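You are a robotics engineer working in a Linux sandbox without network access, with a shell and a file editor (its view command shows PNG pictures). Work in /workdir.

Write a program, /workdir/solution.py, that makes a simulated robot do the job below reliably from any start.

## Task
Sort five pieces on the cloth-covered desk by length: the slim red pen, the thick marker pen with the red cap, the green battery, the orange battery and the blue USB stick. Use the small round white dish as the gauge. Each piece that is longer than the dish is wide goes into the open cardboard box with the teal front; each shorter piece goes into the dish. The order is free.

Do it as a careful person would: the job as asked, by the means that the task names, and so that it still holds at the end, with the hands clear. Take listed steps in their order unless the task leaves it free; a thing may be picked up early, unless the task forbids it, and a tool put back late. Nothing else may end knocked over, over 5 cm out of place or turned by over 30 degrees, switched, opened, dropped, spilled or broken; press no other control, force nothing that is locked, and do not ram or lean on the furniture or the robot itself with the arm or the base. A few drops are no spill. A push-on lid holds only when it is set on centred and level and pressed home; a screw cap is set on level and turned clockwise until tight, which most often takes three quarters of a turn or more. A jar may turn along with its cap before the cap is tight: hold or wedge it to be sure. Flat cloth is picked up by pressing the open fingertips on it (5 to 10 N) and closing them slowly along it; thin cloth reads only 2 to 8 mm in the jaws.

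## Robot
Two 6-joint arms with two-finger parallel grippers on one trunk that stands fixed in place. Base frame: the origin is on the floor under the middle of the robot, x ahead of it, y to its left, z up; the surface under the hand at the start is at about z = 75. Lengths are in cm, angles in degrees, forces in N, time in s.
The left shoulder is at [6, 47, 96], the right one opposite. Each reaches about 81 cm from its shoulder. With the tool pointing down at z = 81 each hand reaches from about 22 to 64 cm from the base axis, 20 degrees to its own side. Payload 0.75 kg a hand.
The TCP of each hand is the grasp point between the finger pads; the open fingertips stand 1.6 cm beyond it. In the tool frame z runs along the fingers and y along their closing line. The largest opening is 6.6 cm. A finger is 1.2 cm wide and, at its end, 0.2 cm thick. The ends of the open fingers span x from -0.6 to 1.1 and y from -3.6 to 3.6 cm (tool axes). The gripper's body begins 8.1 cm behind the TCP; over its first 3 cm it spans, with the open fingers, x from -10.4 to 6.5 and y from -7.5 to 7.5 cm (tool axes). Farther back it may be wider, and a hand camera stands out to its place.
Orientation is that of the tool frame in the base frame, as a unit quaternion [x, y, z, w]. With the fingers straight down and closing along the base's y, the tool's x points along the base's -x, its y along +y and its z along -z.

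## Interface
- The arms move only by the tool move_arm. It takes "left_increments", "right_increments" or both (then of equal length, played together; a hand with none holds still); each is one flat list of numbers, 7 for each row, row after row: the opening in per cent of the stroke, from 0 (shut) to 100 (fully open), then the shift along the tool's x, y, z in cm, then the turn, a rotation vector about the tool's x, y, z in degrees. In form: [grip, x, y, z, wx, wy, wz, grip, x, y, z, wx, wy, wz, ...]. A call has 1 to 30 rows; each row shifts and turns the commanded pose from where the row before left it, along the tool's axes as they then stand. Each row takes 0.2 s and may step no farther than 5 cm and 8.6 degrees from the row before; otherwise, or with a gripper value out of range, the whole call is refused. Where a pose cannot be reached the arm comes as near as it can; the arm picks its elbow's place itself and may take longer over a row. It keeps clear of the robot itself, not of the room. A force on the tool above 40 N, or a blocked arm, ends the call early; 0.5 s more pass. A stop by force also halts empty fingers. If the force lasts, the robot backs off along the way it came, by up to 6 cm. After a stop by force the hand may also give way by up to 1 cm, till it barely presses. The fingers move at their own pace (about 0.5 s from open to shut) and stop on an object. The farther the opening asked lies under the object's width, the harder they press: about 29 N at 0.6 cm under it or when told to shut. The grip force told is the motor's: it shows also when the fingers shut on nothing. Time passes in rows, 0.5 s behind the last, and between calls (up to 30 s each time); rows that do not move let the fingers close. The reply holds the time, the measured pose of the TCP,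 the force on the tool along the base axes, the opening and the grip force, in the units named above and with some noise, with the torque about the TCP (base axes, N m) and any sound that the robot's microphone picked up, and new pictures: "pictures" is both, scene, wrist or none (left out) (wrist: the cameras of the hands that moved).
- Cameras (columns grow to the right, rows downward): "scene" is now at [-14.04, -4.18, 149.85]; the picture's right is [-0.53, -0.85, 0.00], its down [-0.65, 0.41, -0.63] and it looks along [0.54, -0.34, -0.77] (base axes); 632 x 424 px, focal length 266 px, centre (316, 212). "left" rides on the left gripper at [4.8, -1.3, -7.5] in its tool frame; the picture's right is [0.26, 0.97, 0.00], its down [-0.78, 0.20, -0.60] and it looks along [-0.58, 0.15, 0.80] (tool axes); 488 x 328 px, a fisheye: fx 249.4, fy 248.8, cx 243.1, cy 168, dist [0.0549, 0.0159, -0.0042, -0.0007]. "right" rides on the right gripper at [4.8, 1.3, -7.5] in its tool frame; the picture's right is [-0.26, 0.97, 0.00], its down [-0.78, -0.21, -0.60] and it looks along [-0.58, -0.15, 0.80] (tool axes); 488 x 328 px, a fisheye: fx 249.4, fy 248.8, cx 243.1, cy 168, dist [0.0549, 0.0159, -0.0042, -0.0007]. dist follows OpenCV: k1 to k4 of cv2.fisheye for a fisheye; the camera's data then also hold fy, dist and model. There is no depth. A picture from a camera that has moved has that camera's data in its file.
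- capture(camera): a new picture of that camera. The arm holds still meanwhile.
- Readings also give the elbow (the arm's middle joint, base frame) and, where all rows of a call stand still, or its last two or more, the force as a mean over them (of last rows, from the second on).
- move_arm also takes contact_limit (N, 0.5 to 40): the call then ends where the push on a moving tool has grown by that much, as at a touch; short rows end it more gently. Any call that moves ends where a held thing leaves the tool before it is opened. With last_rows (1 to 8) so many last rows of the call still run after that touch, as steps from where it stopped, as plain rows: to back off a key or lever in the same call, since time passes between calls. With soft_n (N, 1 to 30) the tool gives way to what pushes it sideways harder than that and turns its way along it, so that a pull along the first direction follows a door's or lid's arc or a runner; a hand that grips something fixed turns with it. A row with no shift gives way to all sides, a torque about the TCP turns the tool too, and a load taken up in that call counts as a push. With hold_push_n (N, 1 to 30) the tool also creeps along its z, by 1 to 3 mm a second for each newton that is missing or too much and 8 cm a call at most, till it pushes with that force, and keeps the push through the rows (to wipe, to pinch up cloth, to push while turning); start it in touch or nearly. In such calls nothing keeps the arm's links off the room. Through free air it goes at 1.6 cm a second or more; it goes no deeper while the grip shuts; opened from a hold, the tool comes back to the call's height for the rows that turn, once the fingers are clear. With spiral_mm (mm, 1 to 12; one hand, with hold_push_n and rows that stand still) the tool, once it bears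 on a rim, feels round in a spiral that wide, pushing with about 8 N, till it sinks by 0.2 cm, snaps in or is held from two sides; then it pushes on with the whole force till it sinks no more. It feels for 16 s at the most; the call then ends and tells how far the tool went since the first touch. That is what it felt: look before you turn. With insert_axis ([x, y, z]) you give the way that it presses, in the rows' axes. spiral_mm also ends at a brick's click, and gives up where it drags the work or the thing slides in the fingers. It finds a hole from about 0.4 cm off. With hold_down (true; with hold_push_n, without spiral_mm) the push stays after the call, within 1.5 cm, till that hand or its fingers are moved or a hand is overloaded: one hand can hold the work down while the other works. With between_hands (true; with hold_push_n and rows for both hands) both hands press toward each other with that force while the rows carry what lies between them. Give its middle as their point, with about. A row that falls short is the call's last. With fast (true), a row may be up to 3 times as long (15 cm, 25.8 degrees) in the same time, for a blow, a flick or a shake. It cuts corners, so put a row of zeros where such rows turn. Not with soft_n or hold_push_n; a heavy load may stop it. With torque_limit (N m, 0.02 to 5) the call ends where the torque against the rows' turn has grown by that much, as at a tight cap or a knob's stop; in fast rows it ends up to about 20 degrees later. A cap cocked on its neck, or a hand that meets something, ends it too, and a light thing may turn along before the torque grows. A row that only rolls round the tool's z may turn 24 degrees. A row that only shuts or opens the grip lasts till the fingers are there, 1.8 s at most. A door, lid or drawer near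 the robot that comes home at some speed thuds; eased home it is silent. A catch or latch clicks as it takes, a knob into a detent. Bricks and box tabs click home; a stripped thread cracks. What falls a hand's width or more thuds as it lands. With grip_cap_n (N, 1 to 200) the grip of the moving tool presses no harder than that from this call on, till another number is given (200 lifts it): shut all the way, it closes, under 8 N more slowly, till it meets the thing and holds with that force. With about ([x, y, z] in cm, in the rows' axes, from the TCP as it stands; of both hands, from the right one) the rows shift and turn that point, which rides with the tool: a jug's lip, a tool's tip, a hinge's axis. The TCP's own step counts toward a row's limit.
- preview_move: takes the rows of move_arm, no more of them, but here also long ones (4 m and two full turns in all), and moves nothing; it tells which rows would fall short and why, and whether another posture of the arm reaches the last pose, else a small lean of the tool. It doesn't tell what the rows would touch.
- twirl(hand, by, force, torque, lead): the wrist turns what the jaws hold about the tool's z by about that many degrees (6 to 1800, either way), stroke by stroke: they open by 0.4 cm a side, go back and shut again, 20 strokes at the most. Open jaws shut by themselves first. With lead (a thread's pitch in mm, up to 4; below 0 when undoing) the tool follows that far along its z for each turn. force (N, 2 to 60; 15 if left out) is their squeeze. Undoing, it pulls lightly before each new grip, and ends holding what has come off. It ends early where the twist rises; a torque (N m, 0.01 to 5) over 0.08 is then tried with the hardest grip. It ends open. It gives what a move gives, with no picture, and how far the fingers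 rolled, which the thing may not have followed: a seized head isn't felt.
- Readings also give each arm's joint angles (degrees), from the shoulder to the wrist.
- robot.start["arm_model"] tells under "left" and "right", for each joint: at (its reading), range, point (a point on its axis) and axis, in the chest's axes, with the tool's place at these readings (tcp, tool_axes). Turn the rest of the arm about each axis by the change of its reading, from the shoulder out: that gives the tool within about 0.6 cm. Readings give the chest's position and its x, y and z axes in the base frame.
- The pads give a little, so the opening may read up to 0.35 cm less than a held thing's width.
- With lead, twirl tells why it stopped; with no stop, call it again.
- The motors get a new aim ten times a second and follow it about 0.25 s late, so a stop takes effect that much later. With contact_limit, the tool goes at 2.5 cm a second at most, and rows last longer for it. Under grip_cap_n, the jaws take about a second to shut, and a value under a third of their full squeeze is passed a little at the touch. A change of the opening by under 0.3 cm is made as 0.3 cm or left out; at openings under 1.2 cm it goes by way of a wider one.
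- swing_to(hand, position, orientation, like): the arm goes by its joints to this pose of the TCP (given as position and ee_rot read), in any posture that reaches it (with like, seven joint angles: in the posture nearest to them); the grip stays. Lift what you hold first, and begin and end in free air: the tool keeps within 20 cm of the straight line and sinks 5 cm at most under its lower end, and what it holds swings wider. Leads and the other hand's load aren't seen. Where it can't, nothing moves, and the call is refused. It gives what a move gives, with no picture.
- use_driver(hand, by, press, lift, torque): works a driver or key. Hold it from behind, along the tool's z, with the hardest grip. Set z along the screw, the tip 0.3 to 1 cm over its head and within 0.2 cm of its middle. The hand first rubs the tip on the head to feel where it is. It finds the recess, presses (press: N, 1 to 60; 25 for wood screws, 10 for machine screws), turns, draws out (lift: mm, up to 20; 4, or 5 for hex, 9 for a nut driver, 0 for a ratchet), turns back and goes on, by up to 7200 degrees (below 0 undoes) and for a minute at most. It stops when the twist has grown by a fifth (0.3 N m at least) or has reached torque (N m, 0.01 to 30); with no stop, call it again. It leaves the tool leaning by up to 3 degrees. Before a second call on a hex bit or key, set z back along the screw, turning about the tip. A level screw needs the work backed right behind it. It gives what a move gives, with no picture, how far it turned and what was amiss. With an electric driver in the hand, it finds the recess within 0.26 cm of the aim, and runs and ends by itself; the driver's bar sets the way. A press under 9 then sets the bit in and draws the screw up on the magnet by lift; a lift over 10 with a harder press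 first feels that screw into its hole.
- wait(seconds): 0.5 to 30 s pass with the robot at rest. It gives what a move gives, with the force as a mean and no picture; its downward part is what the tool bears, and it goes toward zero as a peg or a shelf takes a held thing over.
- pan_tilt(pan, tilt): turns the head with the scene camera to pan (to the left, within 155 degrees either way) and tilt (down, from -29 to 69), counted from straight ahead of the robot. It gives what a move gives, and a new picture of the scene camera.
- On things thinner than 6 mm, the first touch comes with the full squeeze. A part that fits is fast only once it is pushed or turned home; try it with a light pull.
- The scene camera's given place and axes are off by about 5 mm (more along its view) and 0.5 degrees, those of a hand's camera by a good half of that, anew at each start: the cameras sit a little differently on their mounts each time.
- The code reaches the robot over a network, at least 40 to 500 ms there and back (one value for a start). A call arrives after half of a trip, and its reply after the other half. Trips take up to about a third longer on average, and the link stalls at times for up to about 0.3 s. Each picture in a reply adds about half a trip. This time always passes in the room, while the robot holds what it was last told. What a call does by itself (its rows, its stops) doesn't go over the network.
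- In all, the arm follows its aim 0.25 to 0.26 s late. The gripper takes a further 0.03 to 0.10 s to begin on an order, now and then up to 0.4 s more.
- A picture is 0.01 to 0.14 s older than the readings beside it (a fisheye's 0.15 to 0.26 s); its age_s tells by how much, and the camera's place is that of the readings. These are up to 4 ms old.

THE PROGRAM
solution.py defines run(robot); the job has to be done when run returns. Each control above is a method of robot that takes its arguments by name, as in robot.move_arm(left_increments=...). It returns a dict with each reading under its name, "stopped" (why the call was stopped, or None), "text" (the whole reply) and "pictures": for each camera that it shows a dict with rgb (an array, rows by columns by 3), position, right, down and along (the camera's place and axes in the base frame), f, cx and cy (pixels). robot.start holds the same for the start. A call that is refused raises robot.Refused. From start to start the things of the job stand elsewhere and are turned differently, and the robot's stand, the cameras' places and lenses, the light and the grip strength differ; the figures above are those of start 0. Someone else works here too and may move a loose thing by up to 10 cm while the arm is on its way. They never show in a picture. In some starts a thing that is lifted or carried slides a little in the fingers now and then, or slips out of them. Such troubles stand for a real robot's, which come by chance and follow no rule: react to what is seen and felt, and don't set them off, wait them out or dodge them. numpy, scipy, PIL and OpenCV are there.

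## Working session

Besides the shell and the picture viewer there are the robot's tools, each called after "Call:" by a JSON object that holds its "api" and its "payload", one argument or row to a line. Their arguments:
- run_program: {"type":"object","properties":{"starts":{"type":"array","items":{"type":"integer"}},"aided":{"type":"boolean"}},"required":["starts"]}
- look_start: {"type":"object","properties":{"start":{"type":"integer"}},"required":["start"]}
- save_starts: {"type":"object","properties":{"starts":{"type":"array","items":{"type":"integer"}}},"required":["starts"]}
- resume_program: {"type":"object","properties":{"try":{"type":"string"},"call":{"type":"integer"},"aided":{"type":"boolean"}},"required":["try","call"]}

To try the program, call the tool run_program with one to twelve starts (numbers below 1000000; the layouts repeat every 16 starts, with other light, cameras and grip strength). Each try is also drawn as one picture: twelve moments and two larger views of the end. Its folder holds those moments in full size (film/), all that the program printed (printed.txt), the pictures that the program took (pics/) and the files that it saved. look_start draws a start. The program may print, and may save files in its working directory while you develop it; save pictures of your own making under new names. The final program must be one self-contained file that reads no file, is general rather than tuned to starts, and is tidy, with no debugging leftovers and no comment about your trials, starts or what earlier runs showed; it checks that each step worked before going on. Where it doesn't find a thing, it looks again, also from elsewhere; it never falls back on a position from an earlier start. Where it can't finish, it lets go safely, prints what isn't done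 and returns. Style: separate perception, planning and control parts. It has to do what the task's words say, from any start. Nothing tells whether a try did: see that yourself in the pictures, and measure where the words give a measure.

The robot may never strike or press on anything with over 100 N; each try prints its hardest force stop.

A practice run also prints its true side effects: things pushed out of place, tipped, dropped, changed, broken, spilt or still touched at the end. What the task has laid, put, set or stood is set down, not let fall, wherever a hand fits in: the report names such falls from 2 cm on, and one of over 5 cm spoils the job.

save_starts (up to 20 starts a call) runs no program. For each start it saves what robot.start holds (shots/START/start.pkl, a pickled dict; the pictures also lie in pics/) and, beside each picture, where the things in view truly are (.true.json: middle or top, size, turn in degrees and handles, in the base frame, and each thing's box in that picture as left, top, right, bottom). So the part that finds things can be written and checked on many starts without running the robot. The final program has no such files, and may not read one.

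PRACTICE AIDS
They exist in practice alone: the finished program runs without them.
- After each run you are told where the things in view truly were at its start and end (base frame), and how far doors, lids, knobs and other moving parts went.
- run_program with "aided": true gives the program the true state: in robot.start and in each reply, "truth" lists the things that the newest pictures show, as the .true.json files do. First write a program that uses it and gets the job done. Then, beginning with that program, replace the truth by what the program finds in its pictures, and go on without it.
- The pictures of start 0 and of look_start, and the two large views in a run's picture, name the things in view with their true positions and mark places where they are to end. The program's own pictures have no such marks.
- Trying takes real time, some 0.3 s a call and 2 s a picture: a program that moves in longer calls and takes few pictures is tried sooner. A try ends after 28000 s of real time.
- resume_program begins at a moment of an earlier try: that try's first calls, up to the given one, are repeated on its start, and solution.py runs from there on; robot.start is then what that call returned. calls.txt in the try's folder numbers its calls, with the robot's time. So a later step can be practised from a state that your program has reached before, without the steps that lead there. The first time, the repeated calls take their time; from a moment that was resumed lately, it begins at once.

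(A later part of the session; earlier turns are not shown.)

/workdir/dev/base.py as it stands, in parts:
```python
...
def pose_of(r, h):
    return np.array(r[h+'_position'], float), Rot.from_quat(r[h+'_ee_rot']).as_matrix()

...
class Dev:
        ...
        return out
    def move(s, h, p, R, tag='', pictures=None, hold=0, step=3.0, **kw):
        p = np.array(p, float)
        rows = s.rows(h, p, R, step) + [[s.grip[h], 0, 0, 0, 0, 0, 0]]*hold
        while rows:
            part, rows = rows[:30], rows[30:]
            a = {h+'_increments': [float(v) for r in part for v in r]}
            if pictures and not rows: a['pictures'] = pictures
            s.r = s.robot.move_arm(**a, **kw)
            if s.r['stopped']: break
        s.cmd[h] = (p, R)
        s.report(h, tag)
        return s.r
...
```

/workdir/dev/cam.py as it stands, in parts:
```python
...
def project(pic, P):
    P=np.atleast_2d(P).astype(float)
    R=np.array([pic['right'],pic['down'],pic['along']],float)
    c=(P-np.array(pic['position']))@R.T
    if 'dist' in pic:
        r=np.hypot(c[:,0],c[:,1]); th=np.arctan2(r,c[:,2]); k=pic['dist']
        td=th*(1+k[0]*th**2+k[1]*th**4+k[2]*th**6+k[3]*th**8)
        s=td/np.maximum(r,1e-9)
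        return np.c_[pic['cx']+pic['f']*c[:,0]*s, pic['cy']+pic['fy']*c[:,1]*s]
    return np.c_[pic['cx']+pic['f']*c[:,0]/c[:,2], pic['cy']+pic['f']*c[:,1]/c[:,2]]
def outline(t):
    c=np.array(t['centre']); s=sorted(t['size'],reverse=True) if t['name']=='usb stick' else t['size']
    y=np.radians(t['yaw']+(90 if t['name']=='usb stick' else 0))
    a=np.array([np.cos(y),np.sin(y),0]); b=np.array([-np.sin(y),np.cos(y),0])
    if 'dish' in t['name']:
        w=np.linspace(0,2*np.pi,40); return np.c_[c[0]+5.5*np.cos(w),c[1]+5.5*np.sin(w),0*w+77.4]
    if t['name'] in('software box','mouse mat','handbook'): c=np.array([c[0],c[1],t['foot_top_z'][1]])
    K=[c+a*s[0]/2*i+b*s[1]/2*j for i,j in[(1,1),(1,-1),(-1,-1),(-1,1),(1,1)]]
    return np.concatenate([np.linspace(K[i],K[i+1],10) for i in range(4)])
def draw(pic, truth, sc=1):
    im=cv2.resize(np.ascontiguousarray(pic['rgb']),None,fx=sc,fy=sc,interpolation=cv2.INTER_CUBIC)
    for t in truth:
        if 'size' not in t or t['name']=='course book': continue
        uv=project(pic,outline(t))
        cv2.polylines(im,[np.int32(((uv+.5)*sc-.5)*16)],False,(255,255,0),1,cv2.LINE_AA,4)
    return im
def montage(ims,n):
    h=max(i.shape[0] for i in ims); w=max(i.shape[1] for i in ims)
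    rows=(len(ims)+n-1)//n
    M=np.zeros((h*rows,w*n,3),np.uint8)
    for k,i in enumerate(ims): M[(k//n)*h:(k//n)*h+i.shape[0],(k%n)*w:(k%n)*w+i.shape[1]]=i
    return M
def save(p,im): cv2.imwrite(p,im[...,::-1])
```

View /workdir/v/a.png

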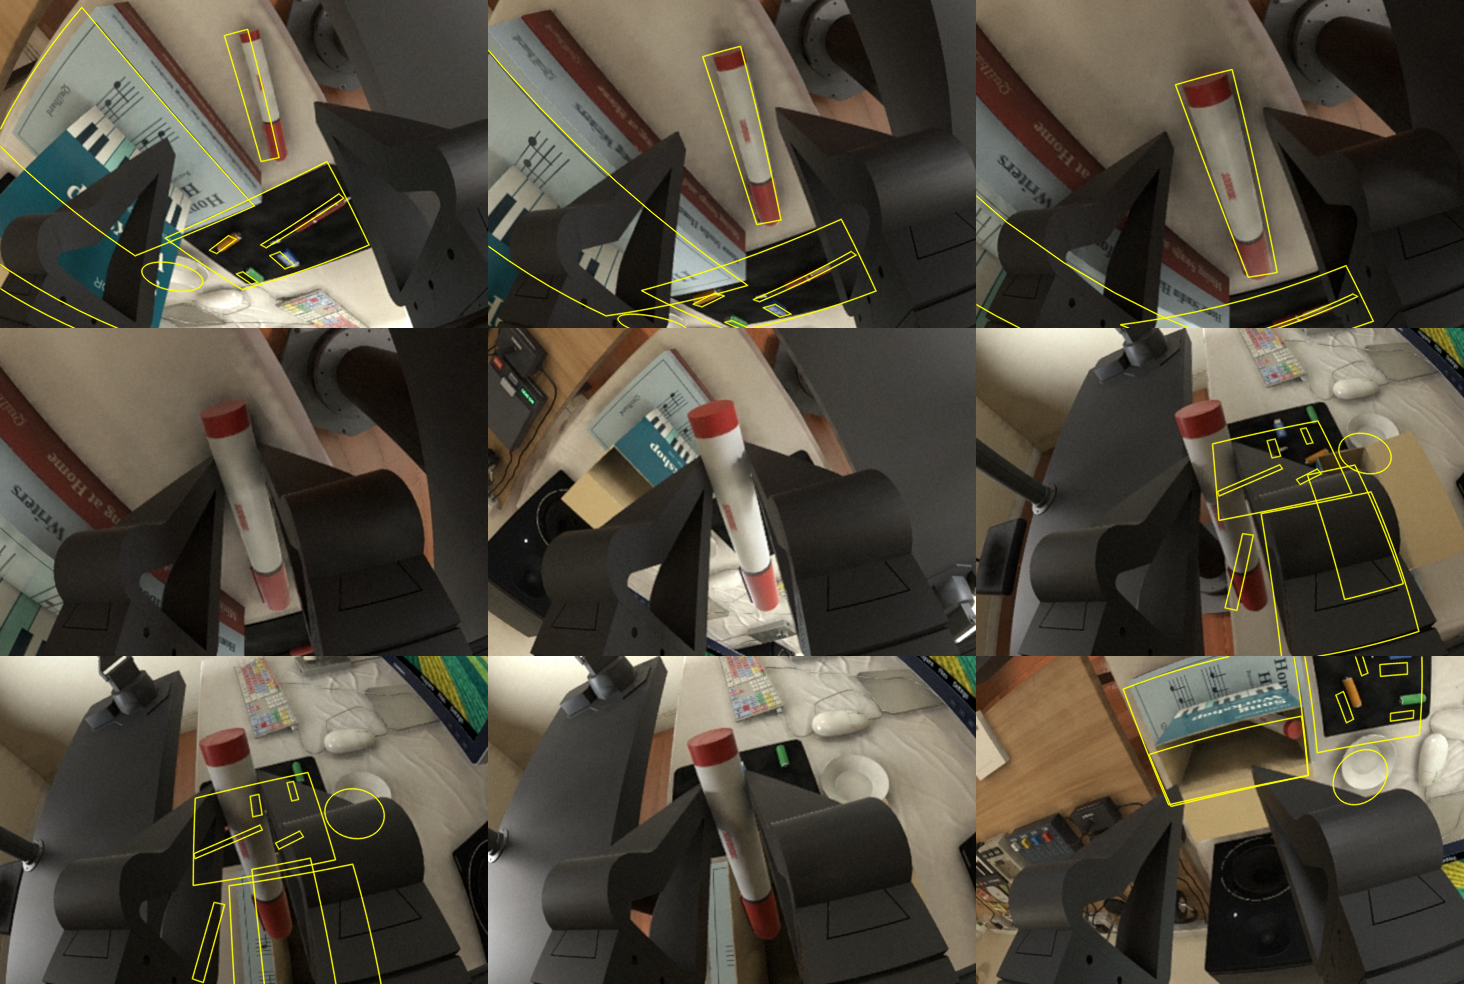

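```bash
cd /workdir && cat > dev/truepose.py <<'EOF'
import numpy as np, cv2, pickle
from cam import *
from scipy.spatial.transform import Rotation as Rot
from scipy.optimize import least_squares
from scipy.ndimage import map_coordinates
def finger_mask(pic, r, h, grow=8):
    p=np.array(r[h+'_position']); R=Rot.from_quat(r[h+'_ee_rot']).as_matrix(); w=r[h+'_width']/2
    m=np.zeros(pic['rgb'].shape[:2],np.uint8)
    sec=[(1.6,-.5,.55,0,.2),(-3.5,-2.0,1.95,.4,2.4),(-4.2,-2.2,2.7,.45,2.6),(-5.4,-2.6,2.7,.5,2.8),(-7.4,-2.2,2.2,.7,2.8)]
    for s in(-1,1):
        for a,b in zip(sec,sec[1:]):
            for t in np.linspace(0,1,5)[:-1]:
                P=[]
                for u in (t,t+.25):
                    z,x0,x1,y0,y1=np.array(a)*(1-u)+np.array(b)*u
                    P+=[(x,s*(w+y),z) for x in np.linspace(x0,x1,4) for y in np.linspace(y0,y1,3)]
                uv=project(pic,p+np.array(P)@R.T)
                cv2.fillConvexPoly(m,cv2.convexHull(np.int32(np.clip(uv,-2000,2000))),1)
    return cv2.dilate(m,cv2.getStructuringElement(cv2.MORPH_ELLIPSE,(2*grow+1,)*2))>0
def moved(pic,tcp,d):
    Q=Rot.from_rotvec(np.radians(d[3:])).as_matrix(); q=dict(pic)
    q['position']=tcp+d[:3]+Q@(np.array(pic['position'])-tcp)
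    for k in('right','down','along'): q[k]=Q@np.array(pic[k])
    return q
def get(T,n): return [t for t in T if t['name']==n]
def edges(T):
    u=np.array(get(T,'software box')[0]['centre']); o=np.array([u[0]-40.7,u[1]+21.1,0])
    E=[]
    c=np.array([36.3,3.2,75.3])+o; hx,hy=13.1,10.6
    for s in(-1,1):
        for t in np.linspace(-1,1,40):
            E.append((c+[s*hx,t*(hy-1.5),0],[s,0,0],0)); E.append((c+[t*(hx-1.5),s*hy,0],[0,s,0],0))
    b=np.array([37.8,-21.1,93.7])+o
    for t in np.linspace(-1,1,20):
        E.append((b+[0,t*6.5,0],[0,0,1],1))
    for t in np.linspace(.5,8,12):
        for s in(-1,1): E.append((b+[0,s*6.95,-t],[0,s,0],1))
    return np.array([e[0] for e in E]),np.array([e[1] for e in E],float),np.array([e[2] for e in E])
def fit(pic,tcp,T,mask=None,d0=None):
    im=cv2.GaussianBlur(pic['rgb'].astype(np.float32),(0,0),0.8)
    g=im.mean(2); teal=np.clip((im[...,2]-im[...,0])/(im[...,2]+im[...,0]+20),0,.3)*300
    P,N,K=edges(T); H,W=g.shape
    if mask is None: mask=np.zeros((H,W),bool)
    if pic['position'][0]>P[K==1][0,0]-3: P,N,K=P[K==0],N[K==0],K[K==0]
    tan=np.cross(N,np.where(K[:,None]==0,[[0,0,1.]],[[1.,0,0]]))
    def run(d):
      for rng in(30,20,12,7,4,3,3):
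        q=moved(pic,tcp,d); uv=project(q,P); t=project(q,P+.05*tan)-uv; t/=np.linalg.norm(t,axis=1)[:,None]
        n=np.c_[-t[:,1],t[:,0]]; n*=np.sign(((project(q,P+.05*N)-uv)*n).sum(1))[:,None]
        s=np.arange(-rng,rng+.01,.25); S=uv[:,None]+n[:,None]*s[None,:,None]
        def smp(a,o): return map_coordinates(a,[S[...,1]+o*n[:,1:2],S[...,0]+o*n[:,0:1]],order=1,mode='nearest')
        G=np.where(K[:,None]==0,(smp(g,1)-smp(g,-1))*(smp(g,-3)<45)*(smp(g,3)>55),smp(teal,-1)-smp(teal,1))
        ok=(S[...,0]>2)&(S[...,0]<W-3)&(S[...,1]>2)&(S[...,1]<H-3)&(smp(mask.astype(np.float32),0)<.1)
        G=G*ok; j=G.argmax(1); good=(G.max(1)>12)&(j>0)&(j<len(s)-1)
        M=S[np.arange(len(P)),j]
        def res(d): return np.r_[((project(moved(pic,tcp,d),P[good])-M[good])*n[good]).sum(1),d[:3]/3,d[3:]/10]
        o=least_squares(res,d,loss='cauchy',f_scale=max(.5,rng/6)); d=o.x
      r=res(d)[:-6]; cov=np.linalg.inv(o.jac.T@o.jac)
      return d,int((abs(r)<1).sum()),int(good.sum()),np.sqrt(np.diag(cov))*.6
    best=max((run(np.array(x,float)) for x in ([np.zeros(6)] if d0 is None else [np.zeros(6),d0])),key=lambda a:a[1])
    return best
def fit_reply(r,h,T,d0=None):
    pic=r['pictures'][h]; tcp=np.array(r[h+'_position'])
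    d,a,b,sd=fit(pic,tcp,T,finger_mask(pic,r,h),d0)
    return d,a,b,sd,moved(pic,tcp,d)
EOF
python3 -c "
import sys; sys.path.insert(0,'dev')
from truepose import *
np.set_printoptions(precision=2,suppress=True,linewidth=200)
ims=[]
for run,h in (('002_start12','left'),('003_start15','left')):
  L=pickle.load(open(f'runs/{run}/log.pkl','rb')); T=L[0][1]['truth']
  for tag,r in L:
    if h in r.get('pictures',{}) and h+'_position' in r and tag not in ('p4',):
        d,a,b,sd,q=fit_reply(r,h,T)
        R=Rot.from_quat(r[h+'_ee_rot']).as_matrix()
        print(tag,d,'tool',R.T@d[:3],R.T@d[3:],a,b,sd.round(1),r[h+'_joint angles'])
        if run[2]=='3' and tag!='start':
            im=draw(q,T)
            for (x,z),c in (((18.5,81.3),(255,0,0)),((18,81.3),(0,255,0)),((18,80),(0,128,255))):
                cv2.polylines(im,[np.int32(project(q,np.linspace([x,-50,z],[x,30,z],60))*16)],False,c,1,cv2.LINE_AA,4)
            im[finger_mask(r['pictures'][h],r,h,0)]+=np.uint8([0,0,40])
            ims.append(im)
save('v/a.png',(255*(montage(ims,3)/255.)**.6).astype(np.uint8))
"
```

```text
start [ 0.18  0.77  0.46 -1.97  1.05 -1.64] tool [-0.18  0.78 -0.45] [1.96 1.03 1.66] 145 155 [0.3 0.5 0.2 0.7 0.4 0.2] [60.4, 19.4, 0.0, 51.6, -0.1, 109.8, 60.3]
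l1 [ 0.32  0.07  0.31 -1.48  1.09 -1.13] tool [-0.33  0.07 -0.31] [1.48 1.11 1.11] 80 80 [0.2 0.4 0.2 0.8 0.5 0.2] [50.2, 19.4, 0.0, 73.4, 0.0, 86.3, 50.3]
l2 [ 0.07 -0.2   0.32 -0.97  0.82 -0.9 ] tool [-0.07 -0.2  -0.32] [0.97 0.82 0.91] 83 83 [0.2 0.1 0.  0.4 0.4 0.2] [54.5, 32.7, 0.0, 72.5, 0.0, 74.9, 54.5]
l3 [ 0.01 -0.49  0.35 -0.81  0.95 -0.84] tool [-0.35 -0.34 -0.35] [1.24 0.1  0.85] 85 87 [0.1 0.2 0.1 0.5 0.2 0.1] [54.7, 32.8, 0.0, 72.4, 0.1, 75.0, 9.8]
l4 [ 0.01 -0.34  0.3  -1.29  1.57 -0.99] tool [-0.34  0.01 -0.3 ] [ 1.57 -1.29  0.99] 91 91 [0.1 0.1 0.  0.3 0.2 0.2] [54.8, 32.9, 0.0, 72.4, 0.1, 74.8, -35.3]
l5 [ 0.17 -0.3   0.34 -0.4   0.2  -0.26] tool [-0.46 -0.09 -0.14] [ 0.5  -0.14  0.02] 88 88 [0.2 0.1 0.  0.3 0.4 0.3] [57.0, 19.0, 0.0, 103.0, -11.8, 30.2, 20.7]
l6 [-0.   -0.42  0.27 -1.25  0.79 -0.68] tool [-0.3  -0.3  -0.27] [ 1.44 -0.33  0.68] 81 81 [0.1 0.1 0.1 0.4 0.1 0.1] [54.7, 36.5, 0.0, 77.7, 0.1, 65.6, 9.4]
l7 [ 0.04  0.05  0.2  -1.08  0.54 -0.87] tool [-0.06  0.   -0.2 ] [0.39 1.15 0.87] 72 72 [0.1 0.1 0.  0.2 0.2 0.1] [54.7, 36.6, 0.0, 77.6, 0.1, 65.6, 99.1]
l8 [-0.1   0.22  0.23 -1.21  0.82 -0.79] tool [-0.23  0.11 -0.22] [-0.79  1.2   0.84] 70 71 [0.2 0.1 0.  0.3 0.6 0.2] [54.7, 34.7, 0.0, 73.0, 0.1, 74.5, 144.2]
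l9 [ 0.    0.14  0.12 -1.76  0.46 -0.9 ] tool [-0.    0.14 -0.12] [1.75 0.45 0.92] 72 73 [0.7 1.  1.2 2.1 0.7 0.2] [48.0, 1.8, 0.0, 90.7, 0.3, 88.1, 47.9]
start [-0.74  0.75  0.3  -0.53 -4.45 -1.08] tool [ 0.74  0.76 -0.28] [ 0.52 -4.46  1.04] 117 124 [0.2 0.5 0.2 0.7 0.4 0.2] [59.6, 8.8, 0.0, 66.8, 0.0, 105.1, 59.5]
p1 [ 0.72  0.63  0.36  0.43 -3.03 -2.38] tool [ 0.63  0.72 -0.35] [-3.06  0.42  2.35] 101 102 [0.3 0.2 0.3 0.5 0.5 0.2] [59.3, -7.7, 0.0, 101.0, -0.1, 87.4, -30.4]
p2 [ 0.19  0.41  0.44  0.16 -2.98 -3.68] tool [ 0.41  0.19 -0.43] [-3.    0.14  3.66] 87 90 [0.1 0.2 0.1 0.4 0.2 0.3] [66.6, 13.0, 0.0, 99.9, -0.2, 67.3, -23.1]
p3 [-0.22  0.75 -0.08  0.22 -2.82 -4.62] tool [ 0.71 -0.22 -0.24] [-0.61  0.24  5.38] 83 86 [0.1 0.1 0.  0.2 0.1 0.2] [56.9, 13.2, 0.0, 113.2, 23.9, 34.9, -50.7]
```

View /workdir/v/a.png

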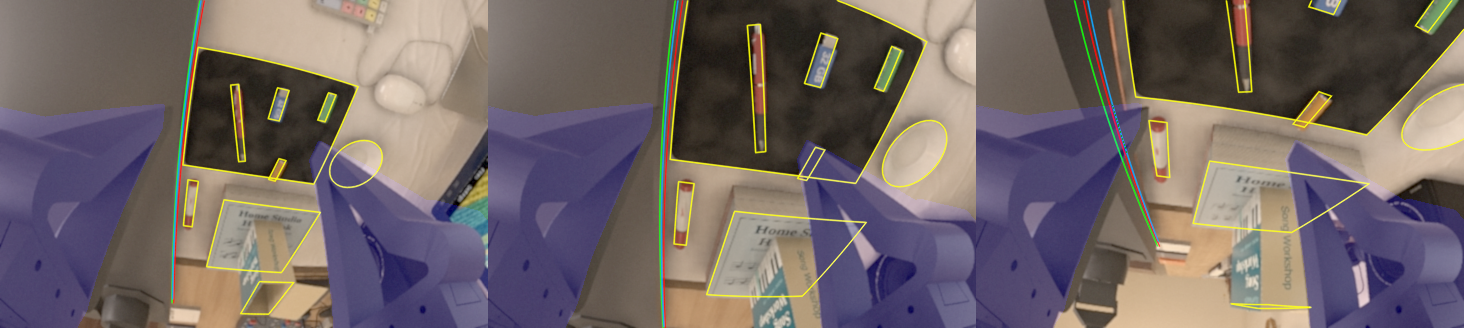

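```bash
cd /workdir && python3 -c "
import sys; sys.path.insert(0,'dev')
from truepose import *
np.set_printoptions(precision=2,suppress=True,linewidth=200)
ims=[]
L=dict(pickle.load(open('runs/003_start15/log.pkl','rb'))); T=L['start']['truth']
def line(im,q,a,b,c,sc=2):
    cv2.polylines(im,[np.int32(((project(q,np.linspace(a,b,60))+.5)*sc-.5)*16)],False,c,1,cv2.LINE_AA,4)
def boxd(im,q,lo,hi,c):
    for i in range(3):
        for j in (0,1):
            for k in (0,1):
                a=np.array(lo,float); o=[m for m in range(3) if m!=i]
                a[o[0]]=(lo,hi)[j][o[0]]; a[o[1]]=(lo,hi)[k][o[1]]; b=a.copy(); b[i]=hi[i]; line(im,q,a,b,c)
def plate(im,q):
    for (x,z),c in (((17,83.3),(255,0,0)),((17,79.3),(0,255,0)),((18,83.3),(0,128,255))): line(im,q,[x,-50,z],[x,40,z],c)
for tag in ('p2','p3'):
    d,a,b,sd,q=fit_reply(L[tag],'left',T); im=draw(q,T,2); plate(im,q); ims.append(im)
L=dict(pickle.load(open('runs/004_start12/log.pkl','rb'))); T=L['start']['truth']
for tag in ('turned','in','look','mid','high','out'):
    d,a,b,sd,q=fit_reply(L[tag],'right',T,[0,0,0,-3,3,0]); print(tag,d,a,b,sd,L[tag]['right_joint angles'])
    if tag in('turned','out'): im=draw(q,T,2); plate(im,q); ims.append(im)
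save('v/a.png',(255*(montage(ims,2)/255.)**.55).astype(np.uint8)[:,:1700])
"
```

```text
turned [  4.34 -15.87  -6.97  10.74   5.91   6.34] 93 105 [0.15 0.25 0.37 0.34 0.23 0.22] [6.8, -16.8, 0.0, 126.1, 73.1, 78.4, 74.0]
in [-1.03  0.17 -0.19 -3.93  1.75  0.94] 53 55 [0.7  0.29 0.43 0.65 0.71 0.72] [16.6, 9.6, 0.0, 111.4, 80.6, 66.2, 63.2]
look [-0.2   0.53  1.   -3.19 -3.21 -2.36] 119 119 [0.06 0.05 0.12 0.14 0.17 0.15] [39.8, 9.4, 0.0, 75.1, 0.4, 96.3, 39.9]
mid [-0.3  -0.13  0.8  -1.67 -3.12 -0.59] 112 112 [0.05 0.04 0.13 0.16 0.09 0.18] [52.8, -1.2, 0.0, 122.9, 0.1, 57.3, -18.2]
high [-0.29 -0.06  0.93 -2.08 -3.74 -1.9 ] 144 147 [0.08 0.05 0.08 0.11 0.11 0.11] [52.6, -8.3, 0.0, 104.1, 0.0, 84.8, -18.3]
out [-1.48  0.01  0.4  -4.53  1.59 -0.11] 75 78 [1.18 0.24 0.45 0.45 0.99 1.01] [9.0, 3.9, 0.0, 108.2, 74.2, 75.5, 73.3]
```

View /workdir/v/a.png

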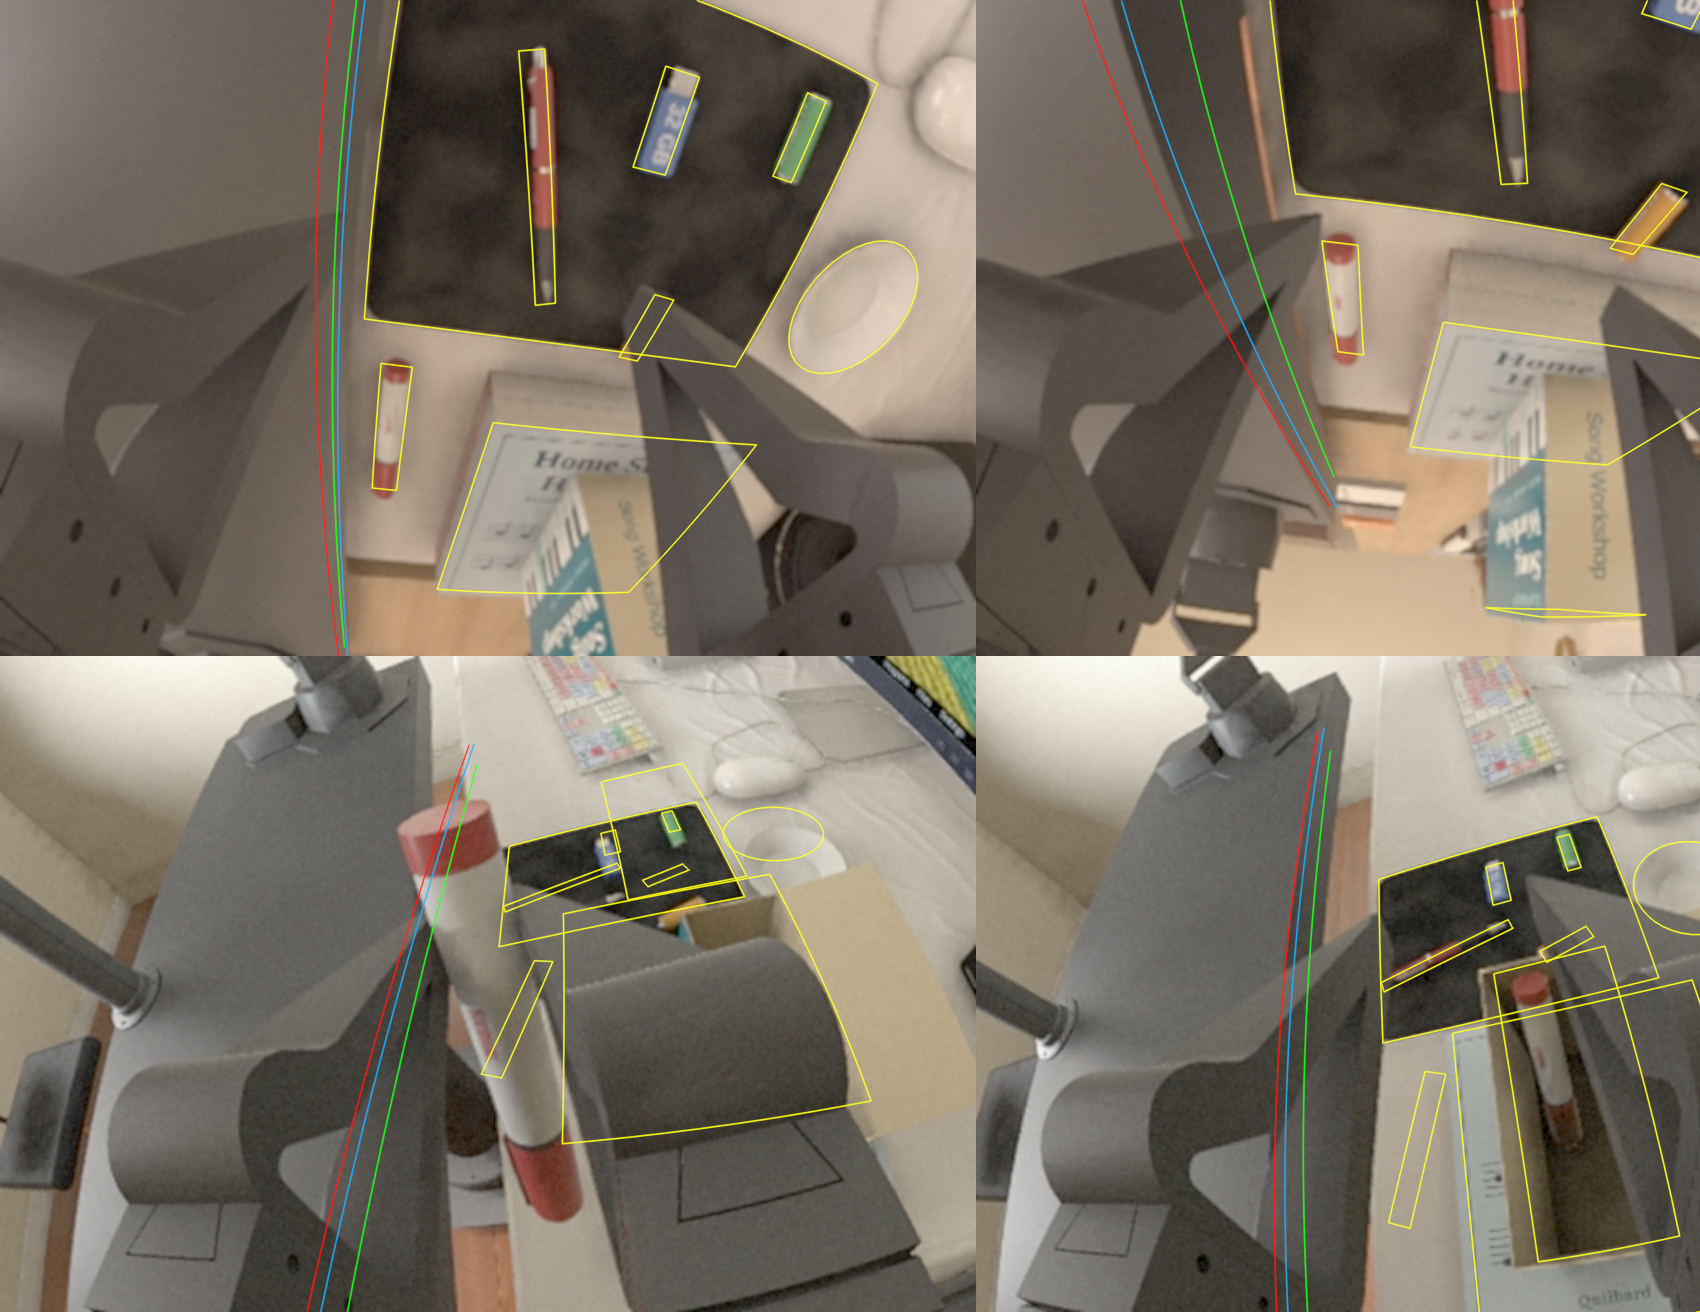

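```bash
cd /workdir
python3 -c "
import sys; sys.path.insert(0,'dev')
from truepose import *
np.set_printoptions(precision=2,suppress=True,linewidth=200)
L=dict(pickle.load(open('runs/003_start15/log.pkl','rb')))
r=L['g20']; p=r['pictures']['right']; R=Rot.from_quat(r['right_ee_rot']).as_matrix(); t=np.array(r['right_position'])
cam=dict(p); cam['position']=R.T@(p['position']-t)
for k in('right','down','along'): cam[k]=R.T@p[k]
print({k:np.round(v,3) for k,v in cam.items() if k!='rgb'})
F={'tipA+':(-1,{6.59:(167.5,129.5),4.59:(188.5,123.5),2.29:(215,116.5),1.29:(226,114.5)}),
'tipA-':(-1,{6.59:(176,146),4.59:(196.5,141.5),2.29:(220.5,133),1.29:(232,131)}),
'tipB+':(1,{6.59:(323,91),4.59:(299.5,96.5),2.29:(270.5,102),1.29:(258.5,104.5)}),
'apexA':(-1,{6.59:(158.5,165),4.59:(181,160),2.29:(210,153.5),1.29:(223.5,151)}),
'notchA':(-1,{6.59:(76,205),4.59:(107,196.5),2.29:(146,188),1.29:(167,182.5)}),
'bumpendA':(-1,{4.59:(63,267.5),2.29:(107.5,269.5),1.29:(132.5,269.5)}),
'bumpoutA':(-1,{2.29:(40,269.5),1.29:(56.5,267)}),
'bumpendB':(1,{4.59:(440,214),2.29:(363.5,234.5),1.29:(327,242)}),
'bumpoutB':(1,{2.29:(480,203),1.29:(453,213)}),
'baseB':(1,{4.59:(384.5,313),6.59:(417,305)})}
for n,(s,o) in F.items():
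    f=lambda x: np.concatenate([project(cam,x+[0,s*w/2,0])[0]-uv for w,uv in o.items()])
    x=least_squares(f,np.array([0,0,-2.])); print(n,x.x,np.abs(x.fun).max().round(1))
ims=[]
for h in ('right','left'):
    A=np.array([pickle.load(open(f'shots/{s}/start.pkl','rb'))['pictures'][h]['rgb'] for s in range(16)]).astype(float)
    ims.append((255*(A.mean(0)/255)**.6).astype(np.uint8))
save('v/a.png',montage(ims,2))
print(hasattr(cv2,'createLineSegmentDetector'))
"
```

```text
Traceback (most recent call last):
  File "<string>", line 9, in <module>
    print({k:np.round(v,3) for k,v in cam.items() if k!='rgb'})
             ~~~~~~~~^^^^^
numpy._core._exceptions._UFuncNoLoopError: ufunc 'multiply' did not contain a loop with signature matching types (dtype('<U7'), dtype('float64')) -> None
```

Call:
{"api": "save_starts", "payload": {
  "starts": [16,17,18,19,20,21,22,23,24,25,26,27,28,29,30,31,32,33,34,35]
}}

```text
shots/16: start.pkl, pics/000_scene.true.json, pics/000_right.true.json, pics/000_left.true.json
shots/17: start.pkl, pics/000_scene.true.json, pics/000_right.true.json, pics/000_left.true.json
shots/18: start.pkl, pics/000_scene.true.json, pics/000_right.true.json, pics/000_left.true.json
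shots/19: start.pkl, pics/000_scene.true.json, pics/000_right.true.json, pics/000_left.true.json
shots/20: start.pkl, pics/000_scene.true.json, pics/000_right.true.json, pics/000_left.true.json
shots/21: start.pkl, pics/000_scene.true.json, pics/000_right.true.json, pics/000_left.true.json
shots/22: start.pkl, pics/000_scene.true.json, pics/000_right.true.json, pics/000_left.true.json
shots/23: start.pkl, pics/000_scene.true.json, pics/000_right.true.json, pics/000_left.true.json
shots/24: start.pkl, pics/000_scene.true.json, pics/000_right.true.json, pics/000_left.true.json
shots/25: start.pkl, pics/000_scene.true.json, pics/000_right.true.json, pics/000_left.true.json
shots/26: start.pkl, pics/000_scene.true.json, pics/000_right.true.json, pics/000_left.true.json
shots/27: start.pkl, pics/000_scene.true.json, pics/000_right.true.json, pics/000_left.true.json
shots/28: start.pkl, pics/000_scene.true.json, pics/000_right.true.json, pics/000_left.true.json
shots/29: start.pkl, pics/000_scene.true.json, pics/000_right.true.json, pics/000_left.true.json
shots/30: start.pkl, pics/000_scene.true.json, pics/000_right.true.json, pics/000_left.true.json
shots/31: start.pkl, pics/000_scene.true.json, pics/000_right.true.json, pics/000_left.true.json
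shots/32: start.pkl, pics/000_scene.true.json, pics/000_right.true.json, pics/000_left.true.json
shots/33: start.pkl, pics/000_scene.true.json, pics/000_right.true.json, pics/000_left.true.json
shots/34: start.pkl, pics/000_scene.true.json, pics/000_right.true.json, pics/000_left.true.json
shots/35: start.pkl, pics/000_scene.true.json, pics/000_right.true.json, pics/000_left.true.json
```

Call:
{"api": "save_starts", "payload": {
  "starts": [36,37,38,39,40,41,42,43,44,45,46,47,48,49,50,51,52,53,54,55]
}}

```text
shots/36: start.pkl, pics/000_scene.true.json, pics/000_right.true.json, pics/000_left.true.json
shots/37: start.pkl, pics/000_scene.true.json, pics/000_right.true.json, pics/000_left.true.json
shots/38: start.pkl, pics/000_scene.true.json, pics/000_right.true.json, pics/000_left.true.json
shots/39: start.pkl, pics/000_scene.true.json, pics/000_right.true.json, pics/000_left.true.json
shots/40: start.pkl, pics/000_scene.true.json, pics/000_right.true.json, pics/000_left.true.json
shots/41: start.pkl, pics/000_scene.true.json, pics/000_right.true.json, pics/000_left.true.json
shots/42: start.pkl, pics/000_scene.true.json, pics/000_right.true.json, pics/000_left.true.json
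shots/43: start.pkl, pics/000_scene.true.json, pics/000_right.true.json, pics/000_left.true.json
shots/44: start.pkl, pics/000_scene.true.json, pics/000_right.true.json, pics/000_left.true.json
shots/45: start.pkl, pics/000_scene.true.json, pics/000_right.true.json, pics/000_left.true.json
shots/46: start.pkl, pics/000_scene.true.json, pics/000_right.true.json, pics/000_left.true.json
shots/47: start.pkl, pics/000_scene.true.json, pics/000_right.true.json, pics/000_left.true.json
shots/48: start.pkl, pics/000_scene.true.json, pics/000_right.true.json, pics/000_left.true.json
shots/49: start.pkl, pics/000_scene.true.json, pics/000_right.true.json, pics/000_left.true.json
shots/50: start.pkl, pics/000_scene.true.json, pics/000_right.true.json, pics/000_left.true.json
shots/51: start.pkl, pics/000_scene.true.json, pics/000_right.true.json, pics/000_left.true.json
shots/52: start.pkl, pics/000_scene.true.json, pics/000_right.true.json, pics/000_left.true.json
shots/53: start.pkl, pics/000_scene.true.json, pics/000_right.true.json, pics/000_left.true.json
shots/54: start.pkl, pics/000_scene.true.json, pics/000_right.true.json, pics/000_left.true.json
shots/55: start.pkl, pics/000_scene.true.json, pics/000_right.true.json, pics/000_left.true.json
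```

```bash
cd /workdir && python3 -c "
import sys; sys.path.insert(0,'dev')
from truepose import *
np.set_printoptions(precision=3,suppress=True,linewidth=200)
L=dict(pickle.load(open('runs/003_start15/log.pkl','rb')))
r=L['g20']; p=r['pictures']['right']; R=Rot.from_quat(r['right_ee_rot']).as_matrix(); t=np.array(r['right_position'])
cam=dict(p); cam['position']=R.T@(p['position']-t)
for k in('right','down','along'): cam[k]=R.T@p[k]
print([cam[k] for k in ('position','right','down','along')])
F={'tipA+':(-1,{6.59:(167.5,129.5),4.59:(188.5,123.5),2.29:(215,116.5),1.29:(226,114.5)}),
'tipA-':(-1,{6.59:(176,146),4.59:(196.5,141.5),2.29:(220.5,133),1.29:(232,131)}),
'tipB+':(1,{6.59:(323,91),4.59:(299.5,96.5),2.29:(270.5,102),1.29:(258.5,104.5)}),
'apexA':(-1,{6.59:(158.5,165),4.59:(181,160),2.29:(210,153.5),1.29:(223.5,151)}),
'notchA':(-1,{6.59:(76,205),4.59:(107,196.5),2.29:(146,188),1.29:(167,182.5)}),
'bumpendA':(-1,{4.59:(63,267.5),2.29:(107.5,269.5),1.29:(132.5,269.5)}),
'bumpoutA':(-1,{2.29:(40,269.5),1.29:(56.5,267)}),
'bumpendB':(1,{4.59:(440,214),2.29:(363.5,234.5),1.29:(327,242)}),
'bumpoutB':(1,{2.29:(480,203),1.29:(453,213)}),
'baseB':(1,{4.59:(384.5,313),6.59:(417,305)})}
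for n,(s,o) in F.items():
    f=lambda x: np.concatenate([project(cam,x+[0,s*w/2,0])[0]-uv for w,uv in o.items()])
    x=least_squares(f,np.array([0,0,-2.])); print(n,x.x,np.abs(x.fun).max().round(1))
ims=[]
for h in ('right','left'):
    A=np.array([pickle.load(open(f'shots/{s}/start.pkl','rb'))['pictures'][h]['rgb'] for s in range(56)]).astype(float)
    ims.append((255*(A.mean(0)/255)**.6).astype(np.uint8))
    ims.append((255*(np.percentile(A,96,axis=0)/255)**.6).astype(np.uint8))
save('v/a.png',montage(ims,2))
print(hasattr(cv2,'createLineSegmentDetector'))
import json
for s in (0,16,32,48):
    st=pickle.load(open(f'shots/{s}/start.pkl','rb')); print(st['head pan, tilt'],st['right_position'],st['pictures']['scene']['f'],st['pictures']['right']['f'],st['pictures']['right']['rgb'].shape,st['pictures']['scene']['rgb'].shape,[t['centre'] for t in json.load(open(f'shots/{s}/pics/000_scene.true.json'))['things'][:4]])
"
```

```text
[array([ 4.812,  1.28 , -7.463]), array([-0.259,  0.966,  0.002]), array([-0.775, -0.206, -0.598]), array([-0.577, -0.156,  0.802])]
tipA+ [0.948 0.166 1.829] 0.7
tipA- [0.038 0.14  1.956] 1.2
tipB+ [0.972 0.228 1.868] 0.6
apexA [ 0.34  -0.028  0.07 ] 0.7
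notchA [ 2.113 -0.403 -3.698] 1.9
bumpendA [ 2.098 -0.551 -5.637] 2.5
bumpoutA [ 2.4   -1.941 -5.803] 1.3
bumpendB [ 2.038  1.006 -5.605] 0.5
bumpoutB [ 2.102  2.801 -5.692] 0.5
baseB [-2.65   1.078 -5.335] 0.6
True
[-32.1, 50.7] [31.47, -27.59, 114.96] 265.7 249.4 (328, 488, 3) (424, 632, 3) [[25.0, -0.6, 75.8], [35.7, -26.1, 86.8], [22.8, -22.9, 75.9], [40.0, 4.0, 76.0]]
[-37.3, 61.5] [27.72, -22.07, 114.83] 243.9 249.4 (328, 488, 3) (424, 632, 3) [[25.0, -0.6, 75.8], [35.7, -26.1, 86.8], [22.8, -22.9, 75.9], [40.0, 4.0, 76.0]]
[-34.4, 57.4] [29.59, -19.43, 112.32] 256.0 249.4 (328, 488, 3) (424, 632, 3) [[25.0, -0.6, 75.8], [35.7, -26.1, 86.8], [22.8, -22.9, 75.9], [40.0, 4.0, 76.0]]
[-5.7, 50.2] [31.61, -27.42, 112.35] 305.6 249.4 (328, 488, 3) (424, 632, 3) [[25.0, -0.6, 75.8], [35.7, -26.1, 86.8], [22.8, -22.9, 75.9], [40.0, 4.0, 76.0]]
```

View /workdir/v/a.png

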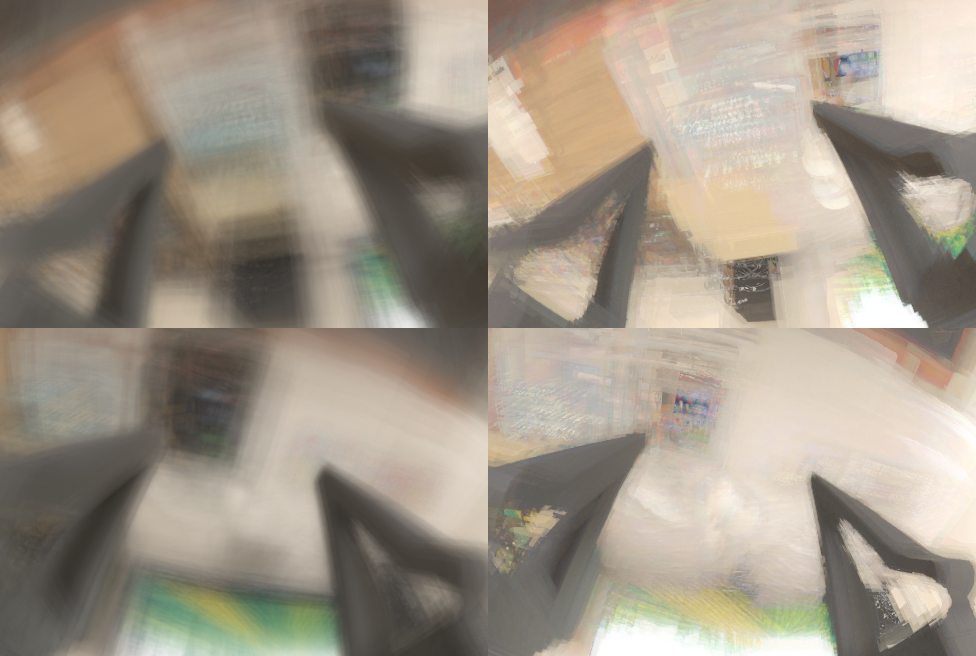

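```bash
cd /workdir && cat > dev/fitfinger.py <<'EOF'
import sys; sys.path.insert(0,'dev')
from truepose import *
from scipy.sparse import lil_matrix
np.set_printoptions(precision=3,suppress=True,linewidth=200)
def toolcam(r,h):
    p=r['pictures'][h]; R=Rot.from_quat(r[h+'_ee_rot']).as_matrix(); t=np.array(r[h+'_position'])
    cam=dict(p); cam['position']=R.T@(p['position']-t)
    for k in('right','down','along'): cam[k]=R.T@p[k]
    cam['g']=cv2.GaussianBlur(np.log(p['rgb'].astype(np.float32).max(2)+15),(0,0),.8); cam['w']=r[h+'_width']/2
    return cam
C=[toolcam(pickle.load(open(f'shots/{s}/start.pkl','rb')),h) for s in range(56) for h in('left','right')]
M0=np.array([[.68,0.0,1.6],[-.3,0.0,1.7],[-2.9,.8,-5.4],[.68,.15,1.6],[1.9,2.4,-3.6]])
LN=[(1,2,np.linspace(.03,.85,24),(-1,0,0)),(0,1,np.linspace(.25,.75,5),(0,0,1)),(3,4,np.linspace(.04,.6,24),(1,1,0))]
def pts(M,w):
    P=[];T=[];N=[]
    for s in(-1,1):
        for a,b,t,n in LN:
            A=(M[a]+[0,w,0])*[1,s,1];B=(M[b]+[0,w,0])*[1,s,1]
            P.append(A+t[:,None]*(B-A)); T.append(np.tile(B-A,(len(t),1))); N.append(np.tile(np.array(n)*[1,s,1],(len(t),1)))
    return map(np.concatenate,(P,T,N))
def meas(c,M,d,rng):
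    P,T,N=pts(M,c['w']); P=P-d; uv=project(c,P); t=project(c,P+.01*T)-uv; t/=np.linalg.norm(t,axis=1)[:,None]
    n=np.c_[-t[:,1],t[:,0]]; n*=np.sign(((project(c,P+.02*N)-uv)*n).sum(1))[:,None]
    s=np.arange(-rng,rng+.01,.2); S=uv[:,None]+n[:,None]*s[None,:,None]
    f=lambda o: map_coordinates(np.exp(c['g']),[S[...,1]+o*n[:,1:2],S[...,0]+o*n[:,0:1]],order=1,mode='nearest')
    G=(f(1)-f(-1))*(f(-3)<95)*(f(3)>f(-3)+30); j=G.argmax(1)
    good=(G.max(1)>15)&(j>0)&(j<len(s)-1)
    return S[np.arange(len(P)),j],n,good
def res1(c,M,d,m):
    P,_,_=pts(M,c['w']); return ((project(c,P-d)-m[0])*m[1]).sum(1)*m[2]
M=M0.copy(); D=np.zeros((len(C),3))
for it,rng in enumerate((25,15,10,6,4,3,3)):
    ms=[meas(c,M,d,rng) for c,d in zip(C,D)]
    n=len(ms[0][2]); J=lil_matrix((n*len(C)+3*len(C)+18,15+3*len(C)))
    J[:n*len(C),:15]=1; J[-18:,:]=1
    for i in range(len(C)):
        J[n*i:n*i+n,15+3*i:18+3*i]=1; J[n*len(C)+3*i:n*len(C)+3*i+3,15+3*i:18+3*i]=1
    J[-18:,15:]=0
    def f(x):
        M=x[:15].reshape(5,3); D=x[15:].reshape(-1,3)
        return np.r_[np.concatenate([res1(c,M,d,m) for c,d,m in zip(C,D,ms)]),D.ravel()/.3,(M-M0).ravel()/.3,0,0,0]
    o=least_squares(f,np.r_[M.ravel(),D.ravel()],jac_sparsity=J,loss='soft_l1',f_scale=max(.5,rng/8),max_nfev=15)
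    M=o.x[:15].reshape(5,3); D=o.x[15:].reshape(-1,3)
    r=o.fun[:n*len(C)]; print(rng,np.median(abs(r[r!=0])),D.mean(0),D.std(0))
print(M); print(D[0::2].mean(0),D[1::2].mean(0),D[0::2].std(0),D[1::2].std(0)); print(D[24:26],D[30:32]); print(np.abs(D).max(0))
r=r.reshape(len(C),n); print(np.array([np.median(abs(x[x!=0])) for x in r]).round(1)); print((r!=0).sum(1))
pickle.dump((M,D),open('dev/finger.pkl','wb'))
EOF
python3 dev/fitfinger.py
```

```text
25 0.8670059031039437 [-0.002 -0.005  0.037] [0.217 0.176 0.375]
15 0.6188713161088728 [-0.004  0.011  0.027] [0.216 0.21  0.387]
10 0.4872422189533411 [-0.003  0.009  0.015] [0.218 0.211 0.367]
6 0.30858687652498773 [-0.02   0.01   0.016] [0.234 0.195 0.369]
4 0.236357438001733 [-0.018  0.012  0.007] [0.232 0.195 0.379]
3 0.19781198918901224 [-0.018  0.012  0.004] [0.232 0.194 0.389]
3 0.1959257501641869 [-0.019  0.013  0.008] [0.232 0.194 0.389]
[[ 0.654 -0.123  1.391]
 [-0.013 -0.113  1.412]
 [-2.508  0.576 -5.477]
 [ 0.86   0.114  1.615]
 [ 1.995  2.318 -3.783]]
[-0.028  0.045  0.067] [-0.01  -0.02  -0.051] [0.225 0.194 0.303] [0.239 0.188 0.452]
[[-0.327 -0.055  0.09 ]
 [ 0.314  0.064 -0.463]] [[ 0.552 -0.152 -0.246]
 [-0.152 -0.171 -0.142]]
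[0.739 0.583 1.97 ]
[0.3 0.2 0.2 0.2 0.2 0.2 0.2 0.3 0.1 0.2 0.2 0.2 0.2 0.2 0.2 0.2 0.1 0.1 0.2 0.1 0.2 0.1 0.3 0.2 0.4 0.1 0.2 0.1 0.2 0.2 0.2 0.3 0.2 0.3 0.3 0.2 0.4 0.2 0.2 0.2 0.2 0.1 0.2 0.2 0.2 0.2 0.2 0.2 0.3
 0.2 0.3 0.2 0.2 0.1 0.2 0.2 0.2 0.1 0.2 0.2 0.3 0.2 0.2 0.2 0.2 0.2 0.2 0.3 0.1 0.2 0.2 0.2 0.2 0.2 0.2 0.1 0.2 0.2 0.2 0.2 0.2 0.2 0.1 0.2 0.2 0.1 0.2 0.2 0.2 0.2 0.2 0.2 0.2 0.1 0.1 0.2 0.2 0.2
 0.2 0.2 0.2 0.2 0.2 0.2 0.2 0.1 0.2 0.3 0.1 0.2 0.3 0.2]
[85 65 87 59 70 55 86 73 83 44 77 92 89 56 85 69 73 73 78 52 68 54 85 63 82 62 71 69 85 36 94 83 80 52 88 70 78 65 87 86 82 60 71 61 71 59 82 61 80 58 80 54 86 61 85 64 85 71 39 64 85 56 90 75 81 71
 83 58 77 59 85 72 86 60 81 70 71 56 81 33 80 58 75 53 86 64 82 68 82 66 85 71 84 58 87 75 83 65 89 79 84 63 86 72 83 59 91 41 72 52 87 65]
```

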